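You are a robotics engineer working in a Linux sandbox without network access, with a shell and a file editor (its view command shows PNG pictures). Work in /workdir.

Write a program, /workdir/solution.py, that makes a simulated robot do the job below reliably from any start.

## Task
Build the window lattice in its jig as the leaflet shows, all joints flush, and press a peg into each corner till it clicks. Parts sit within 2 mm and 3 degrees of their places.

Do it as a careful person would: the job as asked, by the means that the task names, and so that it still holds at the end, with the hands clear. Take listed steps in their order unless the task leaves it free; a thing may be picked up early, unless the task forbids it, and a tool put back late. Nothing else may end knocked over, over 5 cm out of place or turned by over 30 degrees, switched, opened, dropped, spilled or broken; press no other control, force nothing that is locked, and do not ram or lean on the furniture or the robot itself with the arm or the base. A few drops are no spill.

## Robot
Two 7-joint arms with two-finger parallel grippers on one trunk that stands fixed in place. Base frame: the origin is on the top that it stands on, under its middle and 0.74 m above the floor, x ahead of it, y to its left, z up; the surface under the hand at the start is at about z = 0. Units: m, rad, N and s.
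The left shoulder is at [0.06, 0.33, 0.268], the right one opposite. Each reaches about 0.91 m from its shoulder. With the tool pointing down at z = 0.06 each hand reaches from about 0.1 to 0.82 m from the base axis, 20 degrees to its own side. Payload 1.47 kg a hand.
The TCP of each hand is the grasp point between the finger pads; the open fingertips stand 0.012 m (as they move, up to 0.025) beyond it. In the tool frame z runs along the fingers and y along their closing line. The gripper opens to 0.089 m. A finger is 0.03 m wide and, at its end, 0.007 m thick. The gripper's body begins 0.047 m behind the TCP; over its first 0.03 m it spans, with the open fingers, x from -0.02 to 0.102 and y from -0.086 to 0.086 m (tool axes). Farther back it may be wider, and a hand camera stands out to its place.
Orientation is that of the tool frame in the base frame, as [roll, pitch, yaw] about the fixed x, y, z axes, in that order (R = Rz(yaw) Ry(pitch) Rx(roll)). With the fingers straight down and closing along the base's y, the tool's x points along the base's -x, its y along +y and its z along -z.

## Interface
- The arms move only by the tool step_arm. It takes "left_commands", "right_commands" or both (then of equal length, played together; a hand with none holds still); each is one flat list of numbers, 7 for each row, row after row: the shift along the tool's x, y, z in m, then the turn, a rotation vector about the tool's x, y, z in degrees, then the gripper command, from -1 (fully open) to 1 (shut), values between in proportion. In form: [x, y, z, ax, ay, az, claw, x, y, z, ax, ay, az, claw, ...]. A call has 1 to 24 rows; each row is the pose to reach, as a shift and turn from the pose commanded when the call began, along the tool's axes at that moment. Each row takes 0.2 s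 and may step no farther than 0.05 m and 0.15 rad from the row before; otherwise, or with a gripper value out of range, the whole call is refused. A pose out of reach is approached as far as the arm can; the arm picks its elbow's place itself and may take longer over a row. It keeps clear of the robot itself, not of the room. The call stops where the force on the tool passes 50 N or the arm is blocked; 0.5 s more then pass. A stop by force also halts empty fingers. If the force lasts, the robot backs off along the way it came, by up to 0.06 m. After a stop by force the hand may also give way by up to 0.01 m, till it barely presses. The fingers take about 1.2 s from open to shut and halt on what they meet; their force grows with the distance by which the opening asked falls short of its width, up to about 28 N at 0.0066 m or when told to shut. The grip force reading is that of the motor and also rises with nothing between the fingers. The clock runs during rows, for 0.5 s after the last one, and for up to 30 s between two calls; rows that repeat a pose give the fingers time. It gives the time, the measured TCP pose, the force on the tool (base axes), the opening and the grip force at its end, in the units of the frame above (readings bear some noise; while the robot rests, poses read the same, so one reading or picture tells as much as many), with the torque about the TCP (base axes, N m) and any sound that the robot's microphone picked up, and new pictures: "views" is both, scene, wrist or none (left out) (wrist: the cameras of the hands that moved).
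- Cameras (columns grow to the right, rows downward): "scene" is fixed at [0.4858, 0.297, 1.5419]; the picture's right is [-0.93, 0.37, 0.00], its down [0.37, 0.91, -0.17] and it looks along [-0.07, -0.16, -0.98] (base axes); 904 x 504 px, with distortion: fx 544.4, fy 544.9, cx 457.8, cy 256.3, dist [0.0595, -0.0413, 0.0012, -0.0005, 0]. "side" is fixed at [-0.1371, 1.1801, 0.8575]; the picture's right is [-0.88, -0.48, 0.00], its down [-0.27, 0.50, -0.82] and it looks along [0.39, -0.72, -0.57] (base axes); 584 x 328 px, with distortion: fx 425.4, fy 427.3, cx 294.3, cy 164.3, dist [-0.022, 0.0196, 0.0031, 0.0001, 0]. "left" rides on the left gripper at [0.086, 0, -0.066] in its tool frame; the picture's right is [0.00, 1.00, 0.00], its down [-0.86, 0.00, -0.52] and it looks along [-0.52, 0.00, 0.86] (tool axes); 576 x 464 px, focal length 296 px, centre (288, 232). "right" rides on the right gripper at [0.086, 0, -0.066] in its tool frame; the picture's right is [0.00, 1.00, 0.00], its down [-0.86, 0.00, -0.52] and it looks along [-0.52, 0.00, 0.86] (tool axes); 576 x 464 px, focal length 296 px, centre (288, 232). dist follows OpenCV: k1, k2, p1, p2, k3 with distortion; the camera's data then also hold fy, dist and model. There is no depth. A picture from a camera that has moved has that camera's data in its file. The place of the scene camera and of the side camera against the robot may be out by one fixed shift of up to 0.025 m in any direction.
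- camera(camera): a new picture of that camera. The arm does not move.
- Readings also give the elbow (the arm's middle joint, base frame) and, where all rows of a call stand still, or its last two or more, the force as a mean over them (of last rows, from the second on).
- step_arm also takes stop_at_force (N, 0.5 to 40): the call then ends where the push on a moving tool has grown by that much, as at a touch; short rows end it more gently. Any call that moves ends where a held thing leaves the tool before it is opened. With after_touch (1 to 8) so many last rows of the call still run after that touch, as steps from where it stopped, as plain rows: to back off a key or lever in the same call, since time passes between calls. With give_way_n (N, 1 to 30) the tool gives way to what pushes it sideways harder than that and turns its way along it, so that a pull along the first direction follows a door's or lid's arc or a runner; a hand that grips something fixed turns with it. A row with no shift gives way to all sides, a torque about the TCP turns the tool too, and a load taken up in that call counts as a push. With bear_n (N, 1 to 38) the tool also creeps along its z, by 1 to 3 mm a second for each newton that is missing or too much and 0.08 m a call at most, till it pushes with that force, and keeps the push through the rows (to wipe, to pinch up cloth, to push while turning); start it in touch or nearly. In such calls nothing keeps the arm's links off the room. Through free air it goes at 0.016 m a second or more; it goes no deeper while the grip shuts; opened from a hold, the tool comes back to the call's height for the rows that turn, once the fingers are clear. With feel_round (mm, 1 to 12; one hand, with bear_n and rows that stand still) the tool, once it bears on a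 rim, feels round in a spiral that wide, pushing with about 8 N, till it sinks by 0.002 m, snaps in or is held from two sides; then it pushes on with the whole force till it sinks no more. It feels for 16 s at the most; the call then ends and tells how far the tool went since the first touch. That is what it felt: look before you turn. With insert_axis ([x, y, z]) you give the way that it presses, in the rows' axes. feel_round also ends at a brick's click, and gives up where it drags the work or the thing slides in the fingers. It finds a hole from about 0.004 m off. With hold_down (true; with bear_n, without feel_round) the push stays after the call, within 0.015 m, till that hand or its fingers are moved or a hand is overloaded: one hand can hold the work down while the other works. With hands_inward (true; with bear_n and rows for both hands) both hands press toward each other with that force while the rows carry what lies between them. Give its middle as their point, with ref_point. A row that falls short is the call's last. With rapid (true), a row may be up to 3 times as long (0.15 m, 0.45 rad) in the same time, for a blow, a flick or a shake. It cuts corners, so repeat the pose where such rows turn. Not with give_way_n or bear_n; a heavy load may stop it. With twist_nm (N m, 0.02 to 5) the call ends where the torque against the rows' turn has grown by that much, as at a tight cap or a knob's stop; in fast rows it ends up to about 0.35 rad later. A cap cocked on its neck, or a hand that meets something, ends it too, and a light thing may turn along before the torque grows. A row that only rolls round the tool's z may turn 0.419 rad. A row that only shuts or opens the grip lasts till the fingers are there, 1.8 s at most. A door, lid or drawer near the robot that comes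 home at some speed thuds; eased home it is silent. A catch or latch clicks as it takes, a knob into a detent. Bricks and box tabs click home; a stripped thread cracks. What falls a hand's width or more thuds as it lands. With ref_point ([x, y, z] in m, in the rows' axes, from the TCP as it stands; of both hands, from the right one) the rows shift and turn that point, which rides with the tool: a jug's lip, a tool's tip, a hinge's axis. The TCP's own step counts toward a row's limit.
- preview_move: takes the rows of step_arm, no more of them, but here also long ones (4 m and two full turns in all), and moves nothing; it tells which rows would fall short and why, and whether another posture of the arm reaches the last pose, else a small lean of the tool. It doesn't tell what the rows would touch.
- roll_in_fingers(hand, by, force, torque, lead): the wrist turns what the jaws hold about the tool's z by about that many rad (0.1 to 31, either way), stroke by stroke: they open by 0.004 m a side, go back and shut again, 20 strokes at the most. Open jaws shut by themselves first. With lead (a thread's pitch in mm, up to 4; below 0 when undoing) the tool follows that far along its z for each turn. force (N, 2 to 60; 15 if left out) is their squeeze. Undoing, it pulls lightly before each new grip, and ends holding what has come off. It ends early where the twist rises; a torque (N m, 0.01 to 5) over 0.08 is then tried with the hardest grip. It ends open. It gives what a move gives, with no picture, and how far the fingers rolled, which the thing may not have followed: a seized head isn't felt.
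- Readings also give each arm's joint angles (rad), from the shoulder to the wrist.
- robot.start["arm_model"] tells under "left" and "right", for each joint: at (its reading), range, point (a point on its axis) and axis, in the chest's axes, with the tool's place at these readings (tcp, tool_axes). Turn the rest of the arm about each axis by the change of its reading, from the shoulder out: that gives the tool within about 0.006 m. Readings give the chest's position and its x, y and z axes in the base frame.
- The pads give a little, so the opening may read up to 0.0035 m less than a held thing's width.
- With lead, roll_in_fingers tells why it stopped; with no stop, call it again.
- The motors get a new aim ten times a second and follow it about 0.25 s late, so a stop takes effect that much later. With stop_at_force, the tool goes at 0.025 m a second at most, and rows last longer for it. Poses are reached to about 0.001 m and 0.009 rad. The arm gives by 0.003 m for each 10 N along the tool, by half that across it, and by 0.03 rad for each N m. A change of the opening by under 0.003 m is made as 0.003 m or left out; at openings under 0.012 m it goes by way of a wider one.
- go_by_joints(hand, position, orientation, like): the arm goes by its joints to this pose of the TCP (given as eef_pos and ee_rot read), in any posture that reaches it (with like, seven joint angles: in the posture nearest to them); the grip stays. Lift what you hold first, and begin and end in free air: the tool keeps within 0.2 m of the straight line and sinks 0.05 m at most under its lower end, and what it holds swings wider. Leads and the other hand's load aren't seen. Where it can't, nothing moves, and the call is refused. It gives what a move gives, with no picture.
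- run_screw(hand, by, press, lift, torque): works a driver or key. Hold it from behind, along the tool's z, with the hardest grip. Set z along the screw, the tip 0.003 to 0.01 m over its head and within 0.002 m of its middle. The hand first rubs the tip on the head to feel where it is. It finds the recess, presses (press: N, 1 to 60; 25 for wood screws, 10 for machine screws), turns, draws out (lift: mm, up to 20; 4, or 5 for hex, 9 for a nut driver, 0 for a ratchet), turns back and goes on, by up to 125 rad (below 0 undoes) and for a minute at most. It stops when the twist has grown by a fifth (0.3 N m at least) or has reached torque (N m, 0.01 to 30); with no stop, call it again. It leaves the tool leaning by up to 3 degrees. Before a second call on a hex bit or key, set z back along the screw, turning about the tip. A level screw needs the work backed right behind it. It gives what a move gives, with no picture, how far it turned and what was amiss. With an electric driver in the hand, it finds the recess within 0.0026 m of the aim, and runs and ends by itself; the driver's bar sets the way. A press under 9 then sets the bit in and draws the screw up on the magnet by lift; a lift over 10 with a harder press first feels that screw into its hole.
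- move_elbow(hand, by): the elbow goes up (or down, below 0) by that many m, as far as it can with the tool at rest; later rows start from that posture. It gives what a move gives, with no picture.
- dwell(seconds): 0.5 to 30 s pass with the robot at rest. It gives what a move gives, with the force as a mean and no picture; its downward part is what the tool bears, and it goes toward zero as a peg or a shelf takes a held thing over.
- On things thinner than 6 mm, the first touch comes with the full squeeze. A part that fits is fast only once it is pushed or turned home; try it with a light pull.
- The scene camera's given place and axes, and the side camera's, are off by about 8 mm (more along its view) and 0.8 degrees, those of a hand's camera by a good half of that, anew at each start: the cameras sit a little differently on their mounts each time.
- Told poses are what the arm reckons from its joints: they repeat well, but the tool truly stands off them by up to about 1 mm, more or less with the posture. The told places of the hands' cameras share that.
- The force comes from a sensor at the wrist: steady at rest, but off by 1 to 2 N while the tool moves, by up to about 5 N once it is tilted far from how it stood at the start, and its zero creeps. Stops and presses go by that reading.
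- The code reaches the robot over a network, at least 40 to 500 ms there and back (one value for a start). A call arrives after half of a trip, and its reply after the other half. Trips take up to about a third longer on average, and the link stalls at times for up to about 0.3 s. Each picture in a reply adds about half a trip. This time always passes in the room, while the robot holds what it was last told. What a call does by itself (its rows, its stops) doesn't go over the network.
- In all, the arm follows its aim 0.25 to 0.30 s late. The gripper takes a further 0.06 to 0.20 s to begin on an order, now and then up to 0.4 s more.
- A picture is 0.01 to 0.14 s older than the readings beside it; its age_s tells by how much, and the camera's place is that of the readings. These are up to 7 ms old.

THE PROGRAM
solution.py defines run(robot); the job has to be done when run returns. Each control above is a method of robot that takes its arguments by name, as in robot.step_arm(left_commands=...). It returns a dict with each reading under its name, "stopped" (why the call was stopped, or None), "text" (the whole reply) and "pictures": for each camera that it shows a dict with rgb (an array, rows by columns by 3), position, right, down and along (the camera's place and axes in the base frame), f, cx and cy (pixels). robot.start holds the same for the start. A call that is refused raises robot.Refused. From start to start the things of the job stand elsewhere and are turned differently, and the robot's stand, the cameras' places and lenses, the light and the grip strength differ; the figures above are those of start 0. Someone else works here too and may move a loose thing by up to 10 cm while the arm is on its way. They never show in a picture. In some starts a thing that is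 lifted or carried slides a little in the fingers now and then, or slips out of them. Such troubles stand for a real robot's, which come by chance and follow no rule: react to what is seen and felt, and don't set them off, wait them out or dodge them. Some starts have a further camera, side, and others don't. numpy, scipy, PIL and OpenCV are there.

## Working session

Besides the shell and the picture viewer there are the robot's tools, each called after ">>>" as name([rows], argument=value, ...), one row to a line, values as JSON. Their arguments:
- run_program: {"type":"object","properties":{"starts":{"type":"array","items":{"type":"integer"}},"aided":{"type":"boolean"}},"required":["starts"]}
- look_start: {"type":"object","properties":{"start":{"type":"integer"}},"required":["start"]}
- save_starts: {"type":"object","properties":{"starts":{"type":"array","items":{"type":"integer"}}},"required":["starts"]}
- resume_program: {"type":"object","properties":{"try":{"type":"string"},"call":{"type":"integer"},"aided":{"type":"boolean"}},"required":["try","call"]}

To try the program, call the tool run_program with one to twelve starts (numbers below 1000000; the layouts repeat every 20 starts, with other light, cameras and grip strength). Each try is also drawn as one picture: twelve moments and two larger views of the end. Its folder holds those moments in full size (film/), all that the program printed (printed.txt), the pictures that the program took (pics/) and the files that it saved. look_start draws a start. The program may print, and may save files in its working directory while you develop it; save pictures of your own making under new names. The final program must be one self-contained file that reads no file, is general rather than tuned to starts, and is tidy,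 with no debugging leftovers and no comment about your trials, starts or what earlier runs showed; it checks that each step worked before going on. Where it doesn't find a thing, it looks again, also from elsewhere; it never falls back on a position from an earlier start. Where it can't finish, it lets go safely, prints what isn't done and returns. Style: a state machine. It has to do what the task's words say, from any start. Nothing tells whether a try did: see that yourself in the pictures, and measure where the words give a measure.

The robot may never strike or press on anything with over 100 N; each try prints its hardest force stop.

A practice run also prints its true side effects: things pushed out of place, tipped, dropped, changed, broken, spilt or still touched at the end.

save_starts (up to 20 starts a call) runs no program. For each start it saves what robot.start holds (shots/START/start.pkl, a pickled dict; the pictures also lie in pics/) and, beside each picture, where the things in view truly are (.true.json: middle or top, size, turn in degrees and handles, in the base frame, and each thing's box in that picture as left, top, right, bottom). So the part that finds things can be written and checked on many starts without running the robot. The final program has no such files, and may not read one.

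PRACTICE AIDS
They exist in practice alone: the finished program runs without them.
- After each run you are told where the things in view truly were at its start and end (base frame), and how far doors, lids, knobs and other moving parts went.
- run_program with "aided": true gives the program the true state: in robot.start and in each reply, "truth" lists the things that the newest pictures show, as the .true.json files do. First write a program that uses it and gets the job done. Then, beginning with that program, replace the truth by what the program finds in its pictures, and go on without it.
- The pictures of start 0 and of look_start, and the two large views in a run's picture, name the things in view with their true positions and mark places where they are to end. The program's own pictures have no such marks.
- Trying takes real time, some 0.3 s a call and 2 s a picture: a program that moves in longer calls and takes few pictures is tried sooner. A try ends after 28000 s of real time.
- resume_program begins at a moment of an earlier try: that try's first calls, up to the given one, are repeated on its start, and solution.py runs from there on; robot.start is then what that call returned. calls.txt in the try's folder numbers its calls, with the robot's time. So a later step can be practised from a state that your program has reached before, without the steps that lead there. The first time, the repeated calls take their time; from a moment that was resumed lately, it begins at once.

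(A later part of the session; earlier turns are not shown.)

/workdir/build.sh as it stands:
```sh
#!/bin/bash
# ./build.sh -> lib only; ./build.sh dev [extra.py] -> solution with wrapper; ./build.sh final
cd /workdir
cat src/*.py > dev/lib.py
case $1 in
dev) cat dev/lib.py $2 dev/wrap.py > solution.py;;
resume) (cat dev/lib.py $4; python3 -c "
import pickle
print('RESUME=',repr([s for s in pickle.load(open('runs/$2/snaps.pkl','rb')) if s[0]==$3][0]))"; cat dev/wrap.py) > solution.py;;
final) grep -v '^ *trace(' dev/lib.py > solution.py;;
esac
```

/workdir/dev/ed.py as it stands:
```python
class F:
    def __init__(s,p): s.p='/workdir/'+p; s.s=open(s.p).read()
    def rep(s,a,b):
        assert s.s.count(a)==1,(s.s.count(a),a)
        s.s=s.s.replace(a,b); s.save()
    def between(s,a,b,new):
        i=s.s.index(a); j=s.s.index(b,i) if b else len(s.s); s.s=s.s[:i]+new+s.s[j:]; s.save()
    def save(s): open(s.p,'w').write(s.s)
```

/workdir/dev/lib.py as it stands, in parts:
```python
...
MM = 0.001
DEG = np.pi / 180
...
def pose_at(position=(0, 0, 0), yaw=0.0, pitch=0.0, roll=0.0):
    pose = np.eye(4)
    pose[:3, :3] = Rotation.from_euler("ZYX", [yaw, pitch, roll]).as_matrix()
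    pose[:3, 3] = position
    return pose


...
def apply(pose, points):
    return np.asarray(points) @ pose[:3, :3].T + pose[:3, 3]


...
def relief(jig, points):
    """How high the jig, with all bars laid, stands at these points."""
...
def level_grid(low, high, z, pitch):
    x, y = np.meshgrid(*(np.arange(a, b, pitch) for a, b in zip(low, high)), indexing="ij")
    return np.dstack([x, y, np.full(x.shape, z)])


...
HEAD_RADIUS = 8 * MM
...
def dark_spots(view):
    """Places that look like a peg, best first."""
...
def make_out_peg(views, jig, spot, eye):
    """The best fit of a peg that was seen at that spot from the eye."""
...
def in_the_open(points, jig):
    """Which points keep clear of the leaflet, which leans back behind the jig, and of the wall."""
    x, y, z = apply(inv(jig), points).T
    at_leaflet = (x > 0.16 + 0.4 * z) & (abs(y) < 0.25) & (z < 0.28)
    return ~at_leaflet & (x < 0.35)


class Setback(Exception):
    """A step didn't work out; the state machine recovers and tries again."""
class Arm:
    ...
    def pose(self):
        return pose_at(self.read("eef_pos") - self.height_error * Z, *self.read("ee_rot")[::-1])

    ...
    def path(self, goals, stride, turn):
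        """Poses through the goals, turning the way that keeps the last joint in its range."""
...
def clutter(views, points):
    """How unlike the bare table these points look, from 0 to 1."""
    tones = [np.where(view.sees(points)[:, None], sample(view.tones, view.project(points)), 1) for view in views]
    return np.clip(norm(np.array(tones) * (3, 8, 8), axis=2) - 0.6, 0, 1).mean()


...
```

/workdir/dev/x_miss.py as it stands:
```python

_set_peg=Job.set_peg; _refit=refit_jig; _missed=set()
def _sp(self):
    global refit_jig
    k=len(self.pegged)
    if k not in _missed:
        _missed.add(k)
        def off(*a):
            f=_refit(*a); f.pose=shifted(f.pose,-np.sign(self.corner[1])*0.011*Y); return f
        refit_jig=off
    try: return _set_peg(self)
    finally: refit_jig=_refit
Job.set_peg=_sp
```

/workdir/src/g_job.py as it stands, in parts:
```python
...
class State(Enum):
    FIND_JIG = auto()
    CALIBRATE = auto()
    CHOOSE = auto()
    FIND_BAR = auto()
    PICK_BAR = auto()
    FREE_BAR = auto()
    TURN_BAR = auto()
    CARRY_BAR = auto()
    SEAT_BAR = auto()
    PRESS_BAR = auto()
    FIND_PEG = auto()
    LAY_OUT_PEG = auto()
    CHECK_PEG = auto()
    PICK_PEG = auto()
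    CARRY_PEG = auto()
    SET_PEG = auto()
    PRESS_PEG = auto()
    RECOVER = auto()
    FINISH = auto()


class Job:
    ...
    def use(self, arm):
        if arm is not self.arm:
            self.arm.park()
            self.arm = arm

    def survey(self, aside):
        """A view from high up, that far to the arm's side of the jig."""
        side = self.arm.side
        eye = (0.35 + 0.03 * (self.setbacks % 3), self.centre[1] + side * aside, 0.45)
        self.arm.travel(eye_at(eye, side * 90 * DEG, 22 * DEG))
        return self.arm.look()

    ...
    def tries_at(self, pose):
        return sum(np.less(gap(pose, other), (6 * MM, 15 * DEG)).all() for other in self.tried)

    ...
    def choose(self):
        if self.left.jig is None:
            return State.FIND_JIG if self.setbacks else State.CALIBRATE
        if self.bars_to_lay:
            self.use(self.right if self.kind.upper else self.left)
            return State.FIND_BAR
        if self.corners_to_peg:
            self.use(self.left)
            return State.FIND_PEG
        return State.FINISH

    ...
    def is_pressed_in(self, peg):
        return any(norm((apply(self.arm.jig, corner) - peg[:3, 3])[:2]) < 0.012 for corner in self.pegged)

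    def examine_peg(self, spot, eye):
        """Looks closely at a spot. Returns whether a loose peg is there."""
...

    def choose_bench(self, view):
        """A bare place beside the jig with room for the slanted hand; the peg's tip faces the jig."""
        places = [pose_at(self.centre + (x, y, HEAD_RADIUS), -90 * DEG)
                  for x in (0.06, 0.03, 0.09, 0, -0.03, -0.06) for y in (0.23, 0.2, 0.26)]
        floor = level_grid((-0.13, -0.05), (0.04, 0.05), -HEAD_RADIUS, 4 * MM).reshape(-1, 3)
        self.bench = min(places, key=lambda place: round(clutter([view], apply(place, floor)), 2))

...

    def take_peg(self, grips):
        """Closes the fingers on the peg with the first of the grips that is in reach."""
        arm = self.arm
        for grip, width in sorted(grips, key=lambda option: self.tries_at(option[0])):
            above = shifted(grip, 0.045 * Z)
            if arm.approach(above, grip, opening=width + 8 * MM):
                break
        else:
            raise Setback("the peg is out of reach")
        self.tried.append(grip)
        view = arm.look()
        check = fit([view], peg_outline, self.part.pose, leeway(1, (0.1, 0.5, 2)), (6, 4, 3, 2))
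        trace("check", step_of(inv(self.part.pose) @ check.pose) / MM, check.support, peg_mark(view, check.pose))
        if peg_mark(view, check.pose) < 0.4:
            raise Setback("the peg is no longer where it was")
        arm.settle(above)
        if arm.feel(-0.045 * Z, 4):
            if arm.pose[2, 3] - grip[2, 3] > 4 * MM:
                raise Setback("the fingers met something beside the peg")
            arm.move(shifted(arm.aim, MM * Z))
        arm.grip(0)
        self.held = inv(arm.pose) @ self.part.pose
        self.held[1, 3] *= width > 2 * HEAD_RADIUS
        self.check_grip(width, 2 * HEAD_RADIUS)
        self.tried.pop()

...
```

View /workdir/runs/025_start123/film.png

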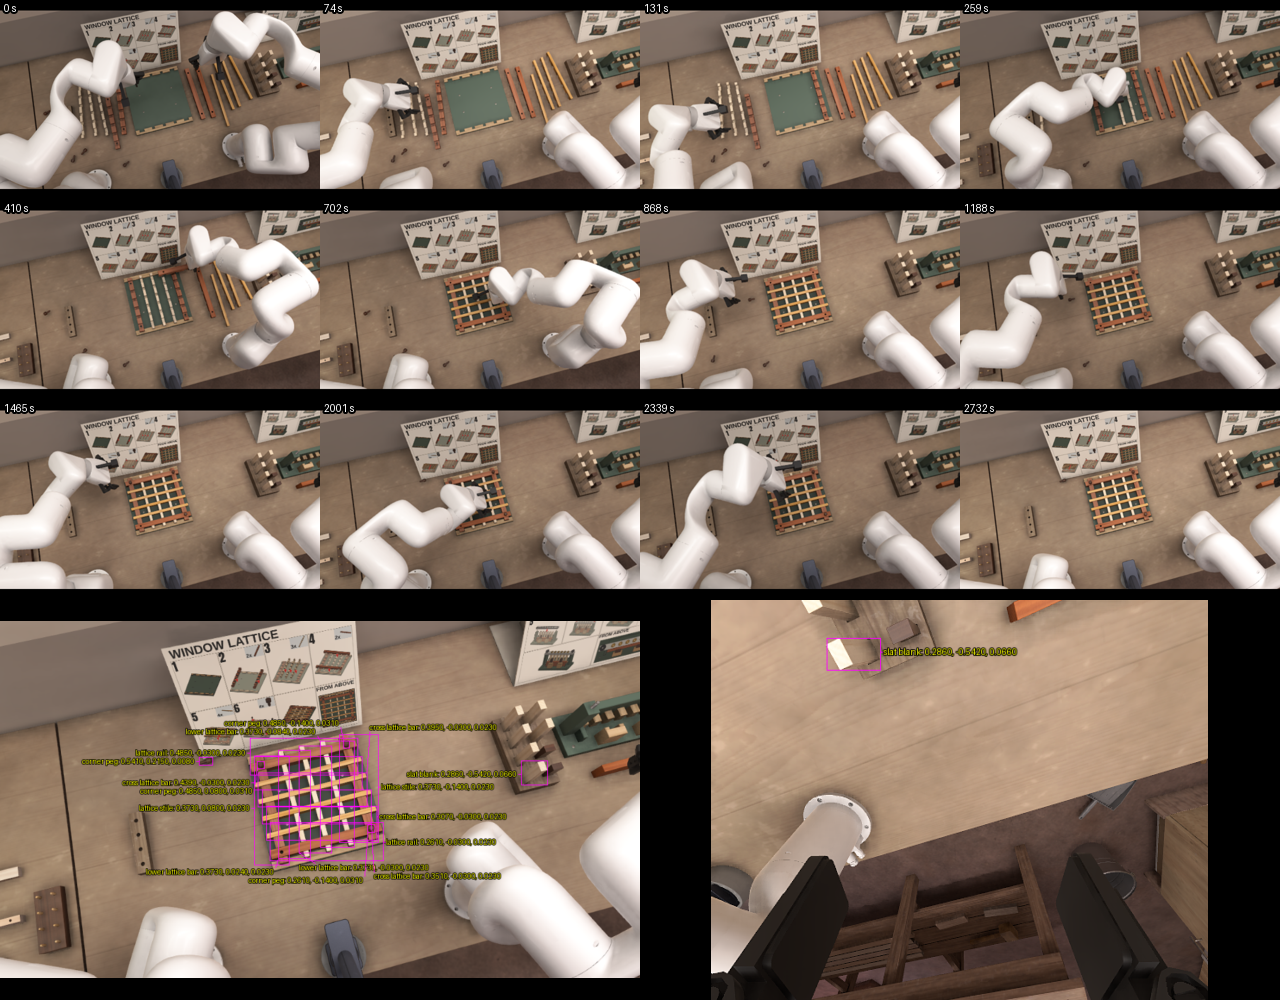

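```bash
cd /workdir; python3 - <<'E'
import sys; sys.path.insert(0,'dev')
from ed import F
f=F('src/g_job.py')
f.rep("    FIND_PEG = auto()\n","    FIND_BENCH = auto()\n    FIND_PEG = auto()\n")
f.rep("""            self.use(self.left)
            return State.FIND_PEG
""","""            self.use(self.left)
            return State.FIND_BENCH
""")
f.between("    def choose_bench(self, view):","    def take_peg(self, grips):",'''    def find_bench(self):
        """Finds a bare place beside the jig with room for the slanted hand; the peg's tip will face the jig."""
        view = self.survey(0.33)
        places = [pose_at(self.centre + (x, y, HEAD_RADIUS), -90 * DEG)
                  for x in (0.06, 0.03, 0.09, 0, -0.03, -0.06) for y in (0.23, 0.2, 0.26)]
        floor = level_grid((-0.13, -0.05), (0.04, 0.05), -HEAD_RADIUS, 4 * MM).reshape(-1, 3)
        self.bench = min(places, key=lambda place: round(clutter([view], apply(place, floor)), 2))
        trace("bench", self.bench[:3, 3] / MM, [round(float(clutter([view], apply(place, floor))), 3) for place in places])
        return State.FIND_PEG

    def find_peg(self):
        """Finds a loose peg, by choice one near the bench. After a setback, it may lie on the jig itself."""
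        jig = self.arm.jig
        searches = [(0.65, 0)] * bool(self.setbacks) + list(product((0.82, 0.6), (0.33, 0.48, 0)))
        for least, aside in searches:
            view = self.survey(aside)
            pegs = [make_out_peg([view], jig, spot, view.eye) for spot in dark_spots(view)
                    if spot[0] > 0 and in_the_open(spot - 0.025 * X, jig) and not (aside and relief(jig, spot))]
            leads = [(peg.mark, peg.pose[:3, 3]) for peg in pegs
                     if peg.mark > least - 0.015 * self.setbacks and not self.is_pressed_in(peg.pose)]
            leads.sort(key=lambda lead: 0.1 * self.tries_at(pose_at(lead[1])) - lead[0]
                       + 0.3 * norm(lead[1] - self.bench[:3, 3]))
            trace("survey", *(f"{spot / MM} {mark:.2f}" for mark, spot in leads[:6]))
            for _, spot in leads[:4]:
                self.tried.append(pose_at(spot))
                if self.examine_peg(spot, view.eye):
                    return State.PICK_PEG if self.part.pose[2, 0] < -0.98 else State.LAY_OUT_PEG
        raise Setback("no peg was found")

''')
E
grep -n "STATE\|>>\|\.\. survey\|\.\. peg" runs/025_start128/trace.txt | awk '/FIND_PEG/{f=1} f' | grep -v STATE| cut -c1-200 | head -40; ./build.sh dev dev/x_miss.py; awk 'length>120' src/*.py | grep -v "trace("
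```

```text
648:  .. survey [591.15 438.33   9.  ] 0.94 [240.76 553.46   8.  ] 0.92 [463.01 432.37  30.98] 0.91 [498.26 302.82   8.  ] 0.91
655:  .. peg [497.18 303.1    8.  ] [32.2  -0.03  0.  ] 0.95
682:  .. peg [433.91 270.22   8.  ] [-89.88  -0.01  -0.  ] 0.95
736:  >> SET_PEG: the peg didn't find its hole
750:  .. survey [433.52 272.12   8.  ] 0.95 [469.07 435.08   8.  ] 0.91
757:  .. peg [433.22 271.34   8.  ] [-90.46  -0.01  -0.  ] 0.95
781:  .. peg [432.79 270.35   8.  ] [-90.14   0.    -0.  ] 0.95
832:  .. survey [591.17 438.97   8.  ] 0.94 [466.62 433.64  18.  ] 0.93 [240.55 553.8    8.  ] 0.92
839:  .. peg [468.58 433.95   8.  ] [-151.33    0.     -0.  ] 0.95
863:  .. peg [432.15 270.82   8.  ] [-89.93  -0.    -0.  ] 0.95
918:  >> SET_PEG: the peg didn't find its hole
932:  .. survey [433.49 271.93   8.  ] 0.96 [440.55 490.68   8.  ] 0.70 [440.55 490.68   8.  ] 0.70
939:  .. peg [440.75 491.81   8.  ] [-167.58   -0.01   -0.  ] 0.23
947:  .. peg [439.52 493.39   9.  ] [132.13  13.04  -0.12] 0.26
955:  .. peg [432.93 271.26   8.  ] [-90.74   0.    -0.  ] 0.95
980:  .. peg [433.22 270.34   8.  ] [-90.13   0.01  -0.  ] 0.95
1024:  .. survey [591.08 438.61   8.  ] 0.94 [240.69 553.41   8.  ] 0.91
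1031:  .. peg [590.24 438.73   8.  ] [-45.9    0.01  -0.  ] 0.94
1057:  .. peg [430.59 300.27   8.  ] [-89.41   0.01  -0.  ] 0.96
1103:  >> SET_PEG: the peg didn't find its hole
1117:  .. survey [433.85 301.68   8.  ] 0.95 [323.89 490.51   8.  ] 0.64 [440.3  489.93   9.  ] 0.64
1124:  .. peg [433.48 300.68   8.  ] [-90.54   0.01  -0.  ] 0.96
1150:  .. peg [433.01 300.58   8.  ] [-90.12  -0.     0.  ] 0.96
1200:  .. survey [240.59 553.47   8.  ] 0.91
1207:  .. peg [240.65 552.77   8.  ] [54.78 -0.02 -0.  ] 0.96
1232:  .. peg [432.38 301.06   8.  ] [-90.13   0.    -0.  ] 0.95
1280:  >> SET_PEG: the peg didn't find its hole
1294:  .. survey [434.77 301.62   8.  ] 0.95
1301:  .. peg [434.15 300.67   8.  ] [-90.72  -0.01  -0.  ] 0.95
1325:  .. peg [434.16 300.39   8.  ] [-89.96  -0.01  -0.  ] 0.96
1370:  >> The lattice is built and pegged.
```

```bash
cd /workdir; python3 - <<'E'
import sys; sys.path.insert(0,'dev')
from ed import F
f=F('src/g_job.py')
f.between("        floor = level_grid((-0.13, -0.05)","        return State.FIND_PEG\n\n    def find_peg",'''        for_hand, for_peg = (level_grid((back, -side), (0.04, side), -HEAD_RADIUS, 4 * MM).reshape(-1, 3)
                             for back, side in ((-0.13, 0.05), (-0.025, 0.03)))
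        costs = [sum(clutter([view], apply(place, room)) for room in (for_hand, for_peg)) for place in places]
        self.bench = places[np.round(costs, 2).argmin()]
        trace("bench", self.bench[:3, 3] / MM, np.array(costs))
''')
E
./build.sh dev dev/x_miss.py; awk 'length>120' src/*.py | grep -v "trace("; python3 -m pyflakes dev/lib.py 2>&1 | grep -v trace | head
```

```text
python3.13: No module named pyflakes
```

>>> run_program(starts=[123,122,130], aided=true)

```text
start 123: the program ran to its end; ended at 1650 s after 1115 calls; force stops 0; side effects: none; picture: runs/026_start123/film.png
truly, at the start (base frame, m): lattice stile middle [0.383, 0.155, 0.011], turned -5.0 degrees; lower lattice bar middle [0.398, 0.246, 0.011], turned 1.0 degrees; lower lattice bar middle [0.41, 0.292, 0.011], turned 178.0 degrees; lower lattice bar middle [0.415, 0.343, 0.011], turned -6.0 degrees; lattice stile middle [0.325, 0.208, 0.011], turned 0.0 degrees; lattice rail middle [0.357, -0.218, 0.011], turned 1.0 degrees; cross lattice bar middle [0.294, -0.328, 0.011], turned -1.0 degrees; cross lattice bar middle [0.365, -0.37, 0.011], turned 3.0 degrees; cross lattice bar middle [0.371, -0.409, 0.011], turned 1.0 degrees; cross lattice bar middle [0.393, -0.464, 0.011], turned 7.0 degrees; lattice rail middle [0.353, -0.271, 0.011], turned 0.0 degrees; corner peg middle [0.216, 0.365, 0.008], turned 128.0 degrees; corner peg middle [0.111, 0.186, 0.008], turned -66.0 degrees; corner peg middle [0.446, 0.505, 0.008], turned -69.0 degrees; corner peg middle [0.197, 0.416, 0.008], turned -26.0 degrees; leaflet middle [0.641, 0.007, 0.133], turned -91.0 degrees
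truly, at the end (base frame, m): lattice stile middle [0.373, -0.14, 0.023], turned 0.0 degrees; lower lattice bar middle [0.373, -0.084, 0.023], turned 0.0 degrees; lower lattice bar middle [0.373, -0.03, 0.023], turned -180.0 degrees; lower lattice bar middle [0.373, 0.024, 0.023], turned 0.0 degrees; lattice stile middle [0.373, 0.08, 0.023], turned 0.0 degrees; lattice rail middle [0.485, -0.03, 0.023], turned 90.0 degrees; cross lattice bar middle [0.439, -0.03, 0.023], turned 90.0 degrees; cross lattice bar middle [0.307, -0.03, 0.023], turned 90.0 degrees; cross lattice bar middle [0.395, -0.03, 0.023], turned 90.0 degrees; cross lattice bar middle [0.351, -0.03, 0.023], turned 90.0 degrees; lattice rail middle [0.261, -0.03, 0.023], turned 90.0 degrees; corner peg middle [0.485, -0.14, 0.031], turned -147.0 degrees; corner peg middle [0.485, 0.08, 0.031], turned -80.0 degrees; corner peg middle [0.261, 0.08, 0.031], turned -147.0 degrees; corner peg middle [0.261, -0.14, 0.031], turned -80.0 degrees; slat blank middle [0.286, -0.542, 0.066], turned -90.0 degrees
PICK_BAR: the cross bar is no longer where it was
SET_PEG: the peg didn't find its hole
CHECK_PEG: the peg doesn't lie the right way round yet
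CHECK_PEG: the peg doesn't lie the right way round yet
SET_PEG: the peg didn't find its hole
SET_PEG: the peg didn't find its hole
SET_PEG: the peg didn't find its hole
The lattice is built and pegged.

start 122: the program ran to its end; ended at 1759 s after 1103 calls; force stops 0; side effects: none; picture: runs/026_start122/film.png
truly, at the start (base frame, m): lattice stile middle [0.283, 0.153, 0.011], turned -179.0 degrees; lower lattice bar middle [0.324, 0.27, 0.011], turned 0.0 degrees; lower lattice bar middle [0.392, 0.315, 0.011], turned -2.0 degrees; lower lattice bar middle [0.335, 0.36, 0.011], turned 2.0 degrees; lattice stile middle [0.328, 0.212, 0.011], turned 3.0 degrees; lattice rail middle [0.304, -0.209, 0.011], turned -8.0 degrees; cross lattice bar middle [0.375, -0.322, 0.011], turned -2.0 degrees; cross lattice bar middle [0.385, -0.374, 0.011], turned -1.0 degrees; cross lattice bar middle [0.385, -0.415, 0.011], turned -1.0 degrees; cross lattice bar middle [0.291, -0.478, 0.011], turned -6.0 degrees; lattice rail middle [0.506, -0.279, 0.011], turned -177.0 degrees; corner peg middle [0.162, 0.333, 0.008], turned 126.0 degrees; corner peg middle [0.509, 0.41, 0.008], turned 112.0 degrees; corner peg middle [0.604, 0.384, 0.008], turned 104.0 degrees; corner peg middle [0.27, 0.493, 0.008], turned 61.0 degrees; leaflet middle [0.647, -0.021, 0.133], turned -89.0 degrees
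truly, at the end (base frame, m): lattice stile middle [0.373, -0.14, 0.023], turned -180.0 degrees; lower lattice bar middle [0.373, -0.084, 0.023], turned 0.0 degrees; lower lattice bar middle [0.373, -0.03, 0.023], turned 0.0 degrees; lower lattice bar middle [0.373, 0.024, 0.023], turned 0.0 degrees; lattice stile middle [0.373, 0.08, 0.023], turned 0.0 degrees; lattice rail middle [0.485, -0.03, 0.023], turned 90.0 degrees; cross lattice bar middle [0.439, -0.03, 0.023], turned 90.0 degrees; cross lattice bar middle [0.307, -0.03, 0.023], turned 90.0 degrees; cross lattice bar middle [0.395, -0.03, 0.023], turned 90.0 degrees; cross lattice bar middle [0.351, -0.03, 0.023], turned 90.0 degrees; lattice rail middle [0.261, -0.03, 0.023], turned -90.0 degrees; corner peg middle [0.261, -0.14, 0.031], turned -79.0 degrees; corner peg middle [0.485, -0.14, 0.031], turned -124.0 degrees; corner peg middle [0.485, 0.08, 0.031], turned -90.0 degrees; corner peg middle [0.261, 0.08, 0.031], turned -57.0 degrees; slat blank middle [0.286, -0.542, 0.066], turned -90.0 degrees
PICK_BAR: the stile is no longer where it was
SET_PEG: the peg didn't find its hole
SET_PEG: the peg didn't find its hole
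CHECK_PEG: the peg doesn't lie the right way round yet
SET_PEG: the peg didn't find its hole
SET_PEG: the peg didn't find its hole
The lattice is built and pegged.

start 130: the program ran to its end; ended at 1897 s after 1118 calls; force stops 0; side effects: none; picture: runs/026_start130/film.png
truly, at the start (base frame, m): lattice stile middle [0.389, 0.064, 0.011], turned -3.0 degrees; lower lattice bar middle [0.406, 0.166, 0.011], turned -2.0 degrees; lower lattice bar middle [0.371, 0.205, 0.011], turned -2.0 degrees; lower lattice bar middle [0.397, 0.249, 0.011], turned -1.0 degrees; lattice stile middle [0.368, 0.116, 0.011], turned 3.0 degrees; lattice rail middle [0.387, -0.322, 0.011], turned -5.0 degrees; cross lattice bar middle [0.377, -0.419, 0.011], turned 0.0 degrees; cross lattice bar middle [0.283, -0.484, 0.011], turned 2.0 degrees; cross lattice bar middle [0.252, -0.595, 0.011], turned -2.0 degrees; cross lattice bar middle [0.382, -0.535, 0.011], turned -8.0 degrees; lattice rail middle [0.396, -0.379, 0.011], turned 2.0 degrees; corner peg middle [0.412, 0.396, 0.008], turned 152.0 degrees; corner peg middle [0.165, 0.305, 0.008], turned 84.0 degrees; corner peg middle [0.418, 0.347, 0.008], turned 150.0 degrees; corner peg middle [0.265, 0.39, 0.008], turned 115.0 degrees; slat blank middle [0.43, -0.642, 0.066], turned -90.0 degrees
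truly, at the end (base frame, m): lattice stile middle [0.373, -0.24, 0.023], turned 0.0 degrees; lower lattice bar middle [0.373, -0.184, 0.023], turned 0.0 degrees; lower lattice bar middle [0.373, -0.13, 0.023], turned 0.0 degrees; lower lattice bar middle [0.373, -0.076, 0.023], turned 0.0 degrees; lattice stile middle [0.373, -0.02, 0.023], turned 0.0 degrees; lattice rail middle [0.485, -0.13, 0.023], turned 90.0 degrees; cross lattice bar middle [0.439, -0.13, 0.023], turned 90.0 degrees; cross lattice bar middle [0.307, -0.13, 0.023], turned 90.0 degrees; cross lattice bar middle [0.351, -0.13, 0.023], turned 90.0 degrees; cross lattice bar middle [0.395, -0.13, 0.023], turned 90.0 degrees; lattice rail middle [0.261, -0.13, 0.023], turned 90.0 degrees; corner peg middle [0.485, -0.02, 0.031], turned -80.0 degrees; corner peg middle [0.485, -0.24, 0.031], turned 166.0 degrees; corner peg middle [0.261, -0.02, 0.031], turned -56.0 degrees; corner peg middle [0.261, -0.24, 0.031], turned 57.0 degrees; slat blank middle [0.286, -0.642, 0.066], turned -90.0 degrees
CARRY_BAR: the right hand didn't get there (stopped in row 20 (right hand): the held thing left the tool; the commanded pose is now the measured one)
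LAY_OUT_PEG: the fingers don't hold the part
SET_PEG: the peg didn't find its hole
SET_PEG: the peg didn't find its hole
SET_PEG: the peg didn't find its hole
SET_PEG: the peg didn't find its hole
The lattice is built and pegged.
```

```bash
cd /workdir; for s in 123 130; do grep ">>\|\.\. survey\|\.\. peg\|\.\. bench\|\.\. depth (0, 0)" runs/026_start$s/trace.txt | awk '/bench/{f=1} f' | cut -c1-150 | head -62; echo; done | cut -c3- | head -90
```

```text
.. bench [432.58 199.44   7.97] [0. 0. 0. 0. 0. 0. 0. 0. 0. 0. 0. 0. 0. 0. 0. 0. 0. 0.]
.. survey [221.15 356.52   8.  ] 0.93 [109.05 192.69   9.  ] 0.89 [443.06 511.19   9.  ] 0.88 [193.39 415.73  17.98] 0.86
.. peg [220.91 357.65   8.  ] [127.73   0.     0.  ] 0.96
.. peg [431.84 198.59   8.  ] [-89.16  -0.01  -0.  ] 0.96
.. depth (0, 0) 0.99
>> SET_PEG: the peg didn't find its hole
.. bench [372.58 199.44   7.97] [0.15 0.1  0.1  0.06 0.04 0.04 0.12 0.09 0.08 0.   0.   0.   0.   0.   0.   0.   0.   0.  ]
.. survey [432.22 198.03   8.  ] 0.91 [190.06 417.08   8.  ] 0.90 [306.16 385.91   9.  ] 0.69 [440.09 386.5    8.  ] 0.69 [106.63 193.02   9.  ] 0.6
.. peg [432.16 199.43   8.  ] [-90.3  -0.   -0. ] 0.96
.. peg [372.63 199.63   8.  ] [-90.25  -0.    -0.  ] 0.95
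.. depth (0, 0) 8.56
.. bench [432.58 199.44   7.97] [0. 0. 0. 0. 0. 0. 0. 0. 0. 0. 0. 0. 0. 0. 0. 0. 0. 0.]
.. survey [108.29 192.52   9.  ] 0.91 [108.28 192.52   9.  ] 0.90 [442.83 511.15   9.  ] 0.88 [189.68 418.33   8.  ] 0.86
.. peg [107.4  193.85   8.  ] [-65.95  -0.01   0.  ] 0.96
.. peg [432.38 202.76   8.  ] [ 0.04 -0.06  0.  ] 0.94
>> CHECK_PEG: the peg doesn't lie the right way round yet
.. bench [372.58 199.44   7.97] [0.19 0.06 0.19 0.06 0.04 0.06 0.16 0.05 0.15 0.   0.   0.   0.   0.   0.   0.   0.   0.  ]
.. survey [190.01 417.08   8.  ] 0.90 [432.7  200.81   9.  ] 0.88 [432.7  200.81   9.  ] 0.88 [439.82 386.47   8.  ] 0.70 [306.3  385.98   9.  ] 0.6
.. peg [189.28 419.67   8.  ] [-26.43  -0.03  -0.  ] 0.96
.. peg [371.53 199.64   8.  ] [89.92 -0.    0.  ] 0.95
>> CHECK_PEG: the peg doesn't lie the right way round yet
.. bench [312.58 199.44   7.97] [0.19 0.05 0.18 0.16 0.08 0.15 0.16 0.05 0.15 0.15 0.06 0.15 0.08 0.04 0.08 0.   0.   0.  ]
.. survey [371.52 197.94   8.  ] 0.96 [432.74 200.88   9.  ] 0.86 [432.74 200.88   9.  ] 0.86 [439.6  385.56   9.  ] 0.68 [317.22 383.83   9.  ] 0.6
.. peg [371.58 199.7    8.  ] [90.13  0.03  0.  ] 0.96
.. peg [313.17 198.5    8.  ] [-90.31  -0.01  -0.  ] 0.96
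.. depth (0, 0) 0.79
>> SET_PEG: the peg didn't find its hole
.. bench [372.58 199.44   7.97] [0.17 0.05 0.16 0.04 0.03 0.04 0.15 0.04 0.13 0.   0.   0.   0.1  0.07 0.07 0.13 0.08 0.09]
.. survey [311.93 199.08   8.  ] 0.90 [432.04 201.38   8.  ] 0.90 [428.16 384.59   9.  ] 0.68 [363.53  67.91  43.  ] 0.63 [305.49 386.58   8.  ] 0.6
.. peg [312.03 200.44   8.  ] [-90.36  -0.    -0.  ] 0.95
.. peg [372.05 199.56   8.  ] [-90.35  -0.01  -0.  ] 0.95
.. depth (0, 0) 7.73
.. bench [372.58 199.44   7.97] [0.17 0.05 0.16 0.05 0.03 0.05 0.15 0.04 0.13 0.   0.   0.   0.   0.   0.   0.   0.   0.  ]
.. survey [432.83 201.34   8.  ] 0.93 [443.33 511.4    8.  ] 0.85
.. peg [432.38 202.57   8.  ] [ 0.17 -0.05  0.  ] 0.94
.. peg [372.21 198.69   8.  ] [-90.23   0.01  -0.  ] 0.95
.. depth (0, 0) 0.21
>> SET_PEG: the peg didn't find its hole
.. bench [432.58 199.44   7.97] [0.   0.   0.   0.09 0.06 0.06 0.   0.   0.   0.12 0.08 0.08 0.06 0.05 0.05 0.   0.   0.  ]
.. survey [371.71 197.86   9.  ] 0.93 [439.3  385.74   9.  ] 0.68 [306.66 385.18   9.  ] 0.69
.. peg [371.92 199.74   8.  ] [-90.96   0.02  -0.  ] 0.95
.. peg [432.14 199.36   8.  ] [-90.17  -0.01  -0.  ] 0.95
.. depth (0, 0) 6.88
.. bench [432.58 199.44   7.97] [0. 0. 0. 0. 0. 0. 0. 0. 0. 0. 0. 0. 0. 0. 0. 0. 0. 0.]
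.. survey [443.06 511.2    8.  ] 0.86
.. peg [442.93 512.33   8.  ] [-68.9    0.03   0.  ] 0.96
.. peg [426.28 199.36   8.  ] [-89.79  -0.01   0.  ] 0.95
.. depth (0, 0) 0.39
>> SET_PEG: the peg didn't find its hole
.. bench [372.58 199.44   7.97] [0.13 0.09 0.09 0.05 0.04 0.04 0.11 0.08 0.07 0.   0.   0.   0.   0.   0.   0.   0.   0.  ]
.. survey [432.09 198.05   8.  ] 0.95 [306.14 386.16   9.  ] 0.68 [440.12 386.91   8.  ] 0.67
.. peg [432.43 199.6    8.  ] [-90.65  -0.    -0.  ] 0.95
.. peg [372.64 199.04   8.  ] [-90.22  -0.    -0.  ] 0.96
.. depth (0, 0) 7.22
>> The lattice is built and pegged.

.. bench [433.53 100.11   8.  ] [0. 0. 0. 0. 0. 0. 0. 0. 0. 0. 0. 0. 0. 0. 0. 0. 0. 0.]
.. survey [268.76 382.7    8.  ] 0.96 [164.14 296.75   8.  ] 0.96 [420.14 392.29   8.  ] 0.91 [425.94 343.06   8.  ] 0.89 [425.94 343.06   8.  ] 0.8
.. peg [268.81 382.08   8.  ] [115.49  -0.02  -0.  ] 0.95
>> LAY_OUT_PEG: the fingers don't hold the part
.. bench [433.53 100.11   8.  ] [0. 0. 0. 0. 0. 0. 0. 0. 0. 0. 0. 0. 0. 0. 0. 0. 0. 0.]
.. survey [439.37 288.57   9.  ] 0.68 [306.73 288.78   9.  ] 0.68 [164.17 295.32   8.  ] 0.68
.. peg [403.52 280.92   9.  ] [14.45 13.01 -0.02] 0.19
.. peg [305.76 290.72   8.  ] [-12.   0.   0.] 0.23
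.. peg [163.84 296.45   8.  ] [84.23 -0.01  0.  ] 0.96
.. peg [433.66  99.03   8.  ] [-90.63  -0.    -0.  ] 0.95
.. depth (0, 0) -0.56
>> SET_PEG: the peg didn't find its hole
.. bench [373.53 100.11   8.  ] [0.12 0.08 0.09 0.09 0.06 0.06 0.06 0.04 0.05 0.   0.   0.   0.   0.   0.   0.   0.   0.  ]
.. survey [429.48 101.08   8.  ] 0.92 [306.8  289.63   9.  ] 0.67 [439.29 289.33   9.  ] 0.67
.. peg [429.37 100.23   8.  ] [-93.88   0.    -0.  ] 0.96
.. peg [373.92 100.66   8.  ] [-90.22   0.01  -0.  ] 0.96
.. depth (0, 0) 7.12
.. bench [433.53 100.11   8.  ] [0. 0. 0. 0. 0. 0. 0. 0. 0. 0. 0. 0. 0. 0. 0. 0. 0. 0.]
.. survey [363.24 363.22   8.  ] 0.96 [420.16 392.01   8.  ] 0.91 [425.9  342.86   8.  ] 0.89 [425.9  342.86   8.  ] 0.89
.. peg [362.78 362.97   8.  ] [51.26 -0.01  0.  ] 0.95
.. peg [434.52  99.25   8.  ] [-90.11   0.01  -0.  ] 0.95
.. depth (0, 0) 0.29
>> SET_PEG: the peg didn't find its hole
.. bench [373.53 100.11   8.  ] [0.11 0.07 0.07 0.04 0.03 0.03 0.1  0.07 0.06 0.   0.   0.   0.   0.   0.   0.   0.   0.  ]
.. survey [433.98  99.7    8.  ] 0.92 [439.38 288.96   9.  ] 0.69 [306.93 288.68   9.  ] 0.67
.. peg [434.18  99.59   8.  ] [-90.16   0.    -0.  ] 0.96
.. peg [373.89  99.76   8.  ] [-90.14   0.01  -0.  ] 0.95
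.. depth (0, 0) 6.29
.. bench [433.53 100.11   8.  ] [0. 0. 0. 0. 0. 0. 0. 0. 0. 0. 0. 0. 0. 0. 0. 0. 0. 0.]
.. survey [420.19 391.91   8.  ] 0.91 [425.73 342.6    9.  ] 0.89
.. peg [419.97 391.65   8.  ] [151.48  -0.03  -0.  ] 0.93
.. peg [433.69  98.94   8.  ] [-90.1   0.   -0. ] 0.93
.. depth (0, 0) -0.23
>> SET_PEG: the peg didn't find its hole
```

```bash
cd /workdir; ./build.sh final; cp solution.py dev/final_v2.py; grep -n "trace\|truth\|open(\|pickle\|CAP\b\|ZL" solution.py; python3 -c "import solution"; sed -n '/^def table_tone/,/^# ---.*finding the pegs/p' solution.py | head -170
```

```text
727:def in_the_open(points, jig):
804:        if self.jig is not None and not in_the_open(apply(pose, HAND), self.jig).all():
1221:                    if in_the_open(apply(stripe, [-0.04 * X, 0.04 * X]), arm.jig).any()]
1395:                    if spot[0] > 0 and in_the_open(spot - 0.025 * X, jig) and not (aside and relief(jig, spot))]
def table_tone(view):
    grid = level_grid(view.eye[:2] - 0.2, view.eye[:2] + 0.2, 0, 5 * MM)
    return view.table_tone + np.median(sample(view.tones, view.project(grid))[view.sees(grid)], axis=0)


def stripes(view, kind):
    """Level poses of bar-long stripes of the kind's wood, best first."""
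    pitch, radius, z = 2 * MM, 0.45, BAR_HEIGHT - 5 * MM
    middle = view.on_plane(view.centre, z)[:2]
    grid = level_grid(middle - radius, middle + radius, z, pitch)
    wood = sample(view.tones @ np.float32(WOODS[kind.colour][0]), view.project(grid))
    wood[~view.sees(grid)] = np.nan
    size, length = len(grid), int(2 * kind.half_length / pitch) | 1
    peaks = []
    for angle in np.arange(0, 180, 1.5):
        turn = cv2.getRotationMatrix2D((size / 2, size / 2), angle, 1)
        flat = cv2.warpAffine(wood, turn, (size, size), flags=cv2.WARP_INVERSE_MAP | cv2.INTER_LINEAR,
                              borderValue=np.nan)
        for flank in (4, 7):
            inner = np.minimum(np.roll(flat, flank - 3, 1), np.roll(flat, 3 - flank, 1))
            ridge = np.nan_to_num(inner - np.maximum(np.roll(flat, flank, 1), np.roll(flat, -flank, 1)))
            score = cv2.blur(np.clip(2 * ridge, 0, 1), (1, length), borderType=cv2.BORDER_CONSTANT)
            tops = (score > 0.2) & (score == cv2.dilate(score, np.ones((length, 7), np.uint8)))
            for row, column in zip(*np.nonzero(tops)):
                place = middle - radius + pitch * (turn @ [column, row, 1])[::-1]
                peaks.append((score[row, column], place, angle * DEG))
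    found = []
    for _, place, yaw in sorted(peaks, key=lambda peak: -peak[0]):
        pose = pose_at((*place, z), wrap(yaw, 0, np.pi))
        if not any(same_bar(pose, other) for other in found) and wood_of(view, pose) == kind.colour:
            found.append(pose)
    return found[:10]


def same_bar(a, b):
    along, across, _ = abs((inv(b) @ a)[:3, 3])
    return along < 0.15 and across < 9 * MM and abs(a[:3, 0] @ b[:3, 0]) > np.cos(12 * DEG)


def wood_of(view, stripe):
    """Which wood shows along a stripe; or "table" or "plate"."""
    points = apply(stripe, np.linspace(-0.13 * X, 0.13 * X, 60))
    tones = {"table": (0, 0, 0), "plate": PLATE_TONE, **{name: wood[1] for name, wood in WOODS.items()}}
    seen = sample(view.tones, view.project(points))[view.sees(points)]
    nearest = norm((seen[:, None] - list(tones.values())) * (0.2, 1, 1), axis=2).argmin(1)
    return list(tones)[np.bincount(nearest, minlength=1).argmax()]


@dataclass
class Sighting:
    """A bar as it lies, with a mark from 0 to 1 for how well it fits the pictures."""

    kind: Kind
    pose: np.ndarray
    mark: float


def stray_notches(views, kind, pose):
    """The share of notches that show in the halves of the top face that ought to be plain."""
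    _, width, top = kind.half_size
    shares = [0]
    for side in (1, -1):
        if kind.notched_face @ (0, side, 1) < 1:
            walls = [(middle + s * half, side * width / 2, top) for middle, half in kind.notches for s in (1, -1)]
            lines = apply(pose, np.array(walls)[:, None] + np.linspace(-2.5 * MM * X, 2.5 * MM * X, 6))
            steps = [np.ptp(sample(view.tones[..., 0], view.project(lines)), axis=1)[view.sees(lines).all(1)]
                     for view in views]
            shares.append(np.mean(np.concatenate([*steps, [0]]) > 0.08))
    return max(shares)


def fit_bar(views, kind, pose, reaches=(3, 2, 1.5)):
    result = fit(views, kind.outline, pose, LOOSE, reaches)
    x, across = kind.outline[:, 0, 0], abs(kind.outline[:, 1, 0]) < 0.9
    weakest = min(result.share(part) for part in (across, x > 0.1, x < -0.1))
    return Sighting(kind, result.pose, (result.support + weakest - stray_notches(views, kind, result.pose)) / 2)


def fit_sides(views, kind, axis, eye, lifts):
    """Fits the two long sides of a bar that lay along that axis as seen from the eye."""
    length, width, top = kind.half_size
    sides = np.array([e for s in (1, -1) for e in edge((-length, s * width, top), (length, s * width, top), -s * Y)])
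    rays = apply(axis, [-length * X, length * X]) - eye
    fits = []
    for *heights, aside in product(lifts, lifts, (0, -4 * MM, 4 * MM)):
        ends = eye + rays * (np.c_[heights] + top - eye[2]) / rays[:, 2:]
        x, y, z = unit(ends[1] - ends[0])
        pose = pose_at(ends.mean(0), np.arctan2(y, x), -np.arcsin(z)) @ pose_at(aside * Y)
        fits.append(fit(views, sides, pose, LOOSE if len(lifts) > 1 else FLAT, (5, 3, 2)))
    return max(fits, key=lambda result: result.support).pose


def slide_home(views, kind, pose):
    """The best fit of a bar that lies somewhere along that pose's x axis."""
    across = kind.outline[abs(kind.outline[:, 1, 0]) < 0.9]

    def edges_found(start):
        return sum(find_edges(view, inv(view.pose) @ start, outline, 1.5)[3].mean()
                   for view in views for outline in (across, kind.outline))

    starts = sorted((pose @ pose_at(slide * MM * X) for slide in range(-60, 61, 2)), key=edges_found)
    return max((fit_bar(views, kind, start) for start in starts[-8:]), key=lambda bar: bar.mark)


def make_out_bar(views, kind, axis, eye, good):
    """The bar near that axis: upright on the table if its mark is good, else raised, tilted or toppled."""
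    bars = [slide_home(views, kind, fit_sides(views, kind, axis, eye, [0]))]
    if bars[0].mark < good:
        for lies in ((kind, replace(kind, turns=2)), (replace(kind, turns=1), replace(kind, turns=3))):
            pose = fit_sides(views, lies[0], axis, eye, [0, 0.017, 0.034])
            bars += [slide_home(views, lie, pose) for lie in lies]
    return max(bars, key=lambda bar: bar.mark - (0, 0.05, 0.15, 0.05)[bar.kind.turns])


def fit_held_bar(view, kind, expected):
    """The pose of the bar in the fingers, where it may have sunk and pivoted."""
    best = fit([view], kind.outline, expected, leeway((1, 1, 0.15), (0.2, 0.1, 0.5)), (5, 3, 2, 2))
    pivot = pose_at(apply(inv(expected), view.tool[:3, 3]) * X)
    needed = best.support + 0.12
    for sunk, pitch in product((0, 3, 6, 9), range(-15, 16, 3)) if needed < 1 else ():
        slid = expected @ pivot @ pose_at(-sunk * MM * Z, pitch=pitch * DEG) @ inv(pivot)
        result = fit([view], kind.outline, slid, leeway((2, 1, 1), (0.2, 1, 0.5)), (5, 3, 2, 2))
        if result.support > needed:
            best, needed = result, result.support
    return best


def hidden_by(kind, pose, eye, points):
    """Which points a bar at that pose hides from the eye, or nearly hides."""
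    eye, points = apply(inv(pose), eye), apply(inv(pose), points)
    half = kind.half_size + 1.5 * MM
    crossings = (np.array([-half, half])[:, None] - eye) / (points - eye + 1e-9)
    return crossings.min(0).max(1) < np.minimum(crossings.max(0).min(1), 1)


def refit_jig(view, jig, laid, held=()):
    """The jig's pose as this view shows it, from its own edges and those of the bars laid."""
    bars = [(kind, kind.seat(offset)) for kind, offset in laid]
    eye = apply(inv(jig), view.eye)
    outlines = [placed(pose, kind.outline) for kind, pose in bars] + [JIG_OUTLINE]
    for k, bar in enumerate(bars + [(kind, inv(jig) @ pose) for kind, pose in held]):
        outlines = [edges if k == j < len(bars) else edges[~hidden_by(*bar, eye, edges[:, 0])]
                    for j, edges in enumerate(outlines)]
    return fit([view], np.concatenate(outlines), jig, leeway((1, 1, 0.2), (0.05, 0.05, 0.3)), (4, 3, 2, 1.5))


# ----------------------------------------------------------------- finding the pegs
```

```bash
cd /workdir; cmp solution.py dev/final_v2.py && echo same
```

```text
same
```

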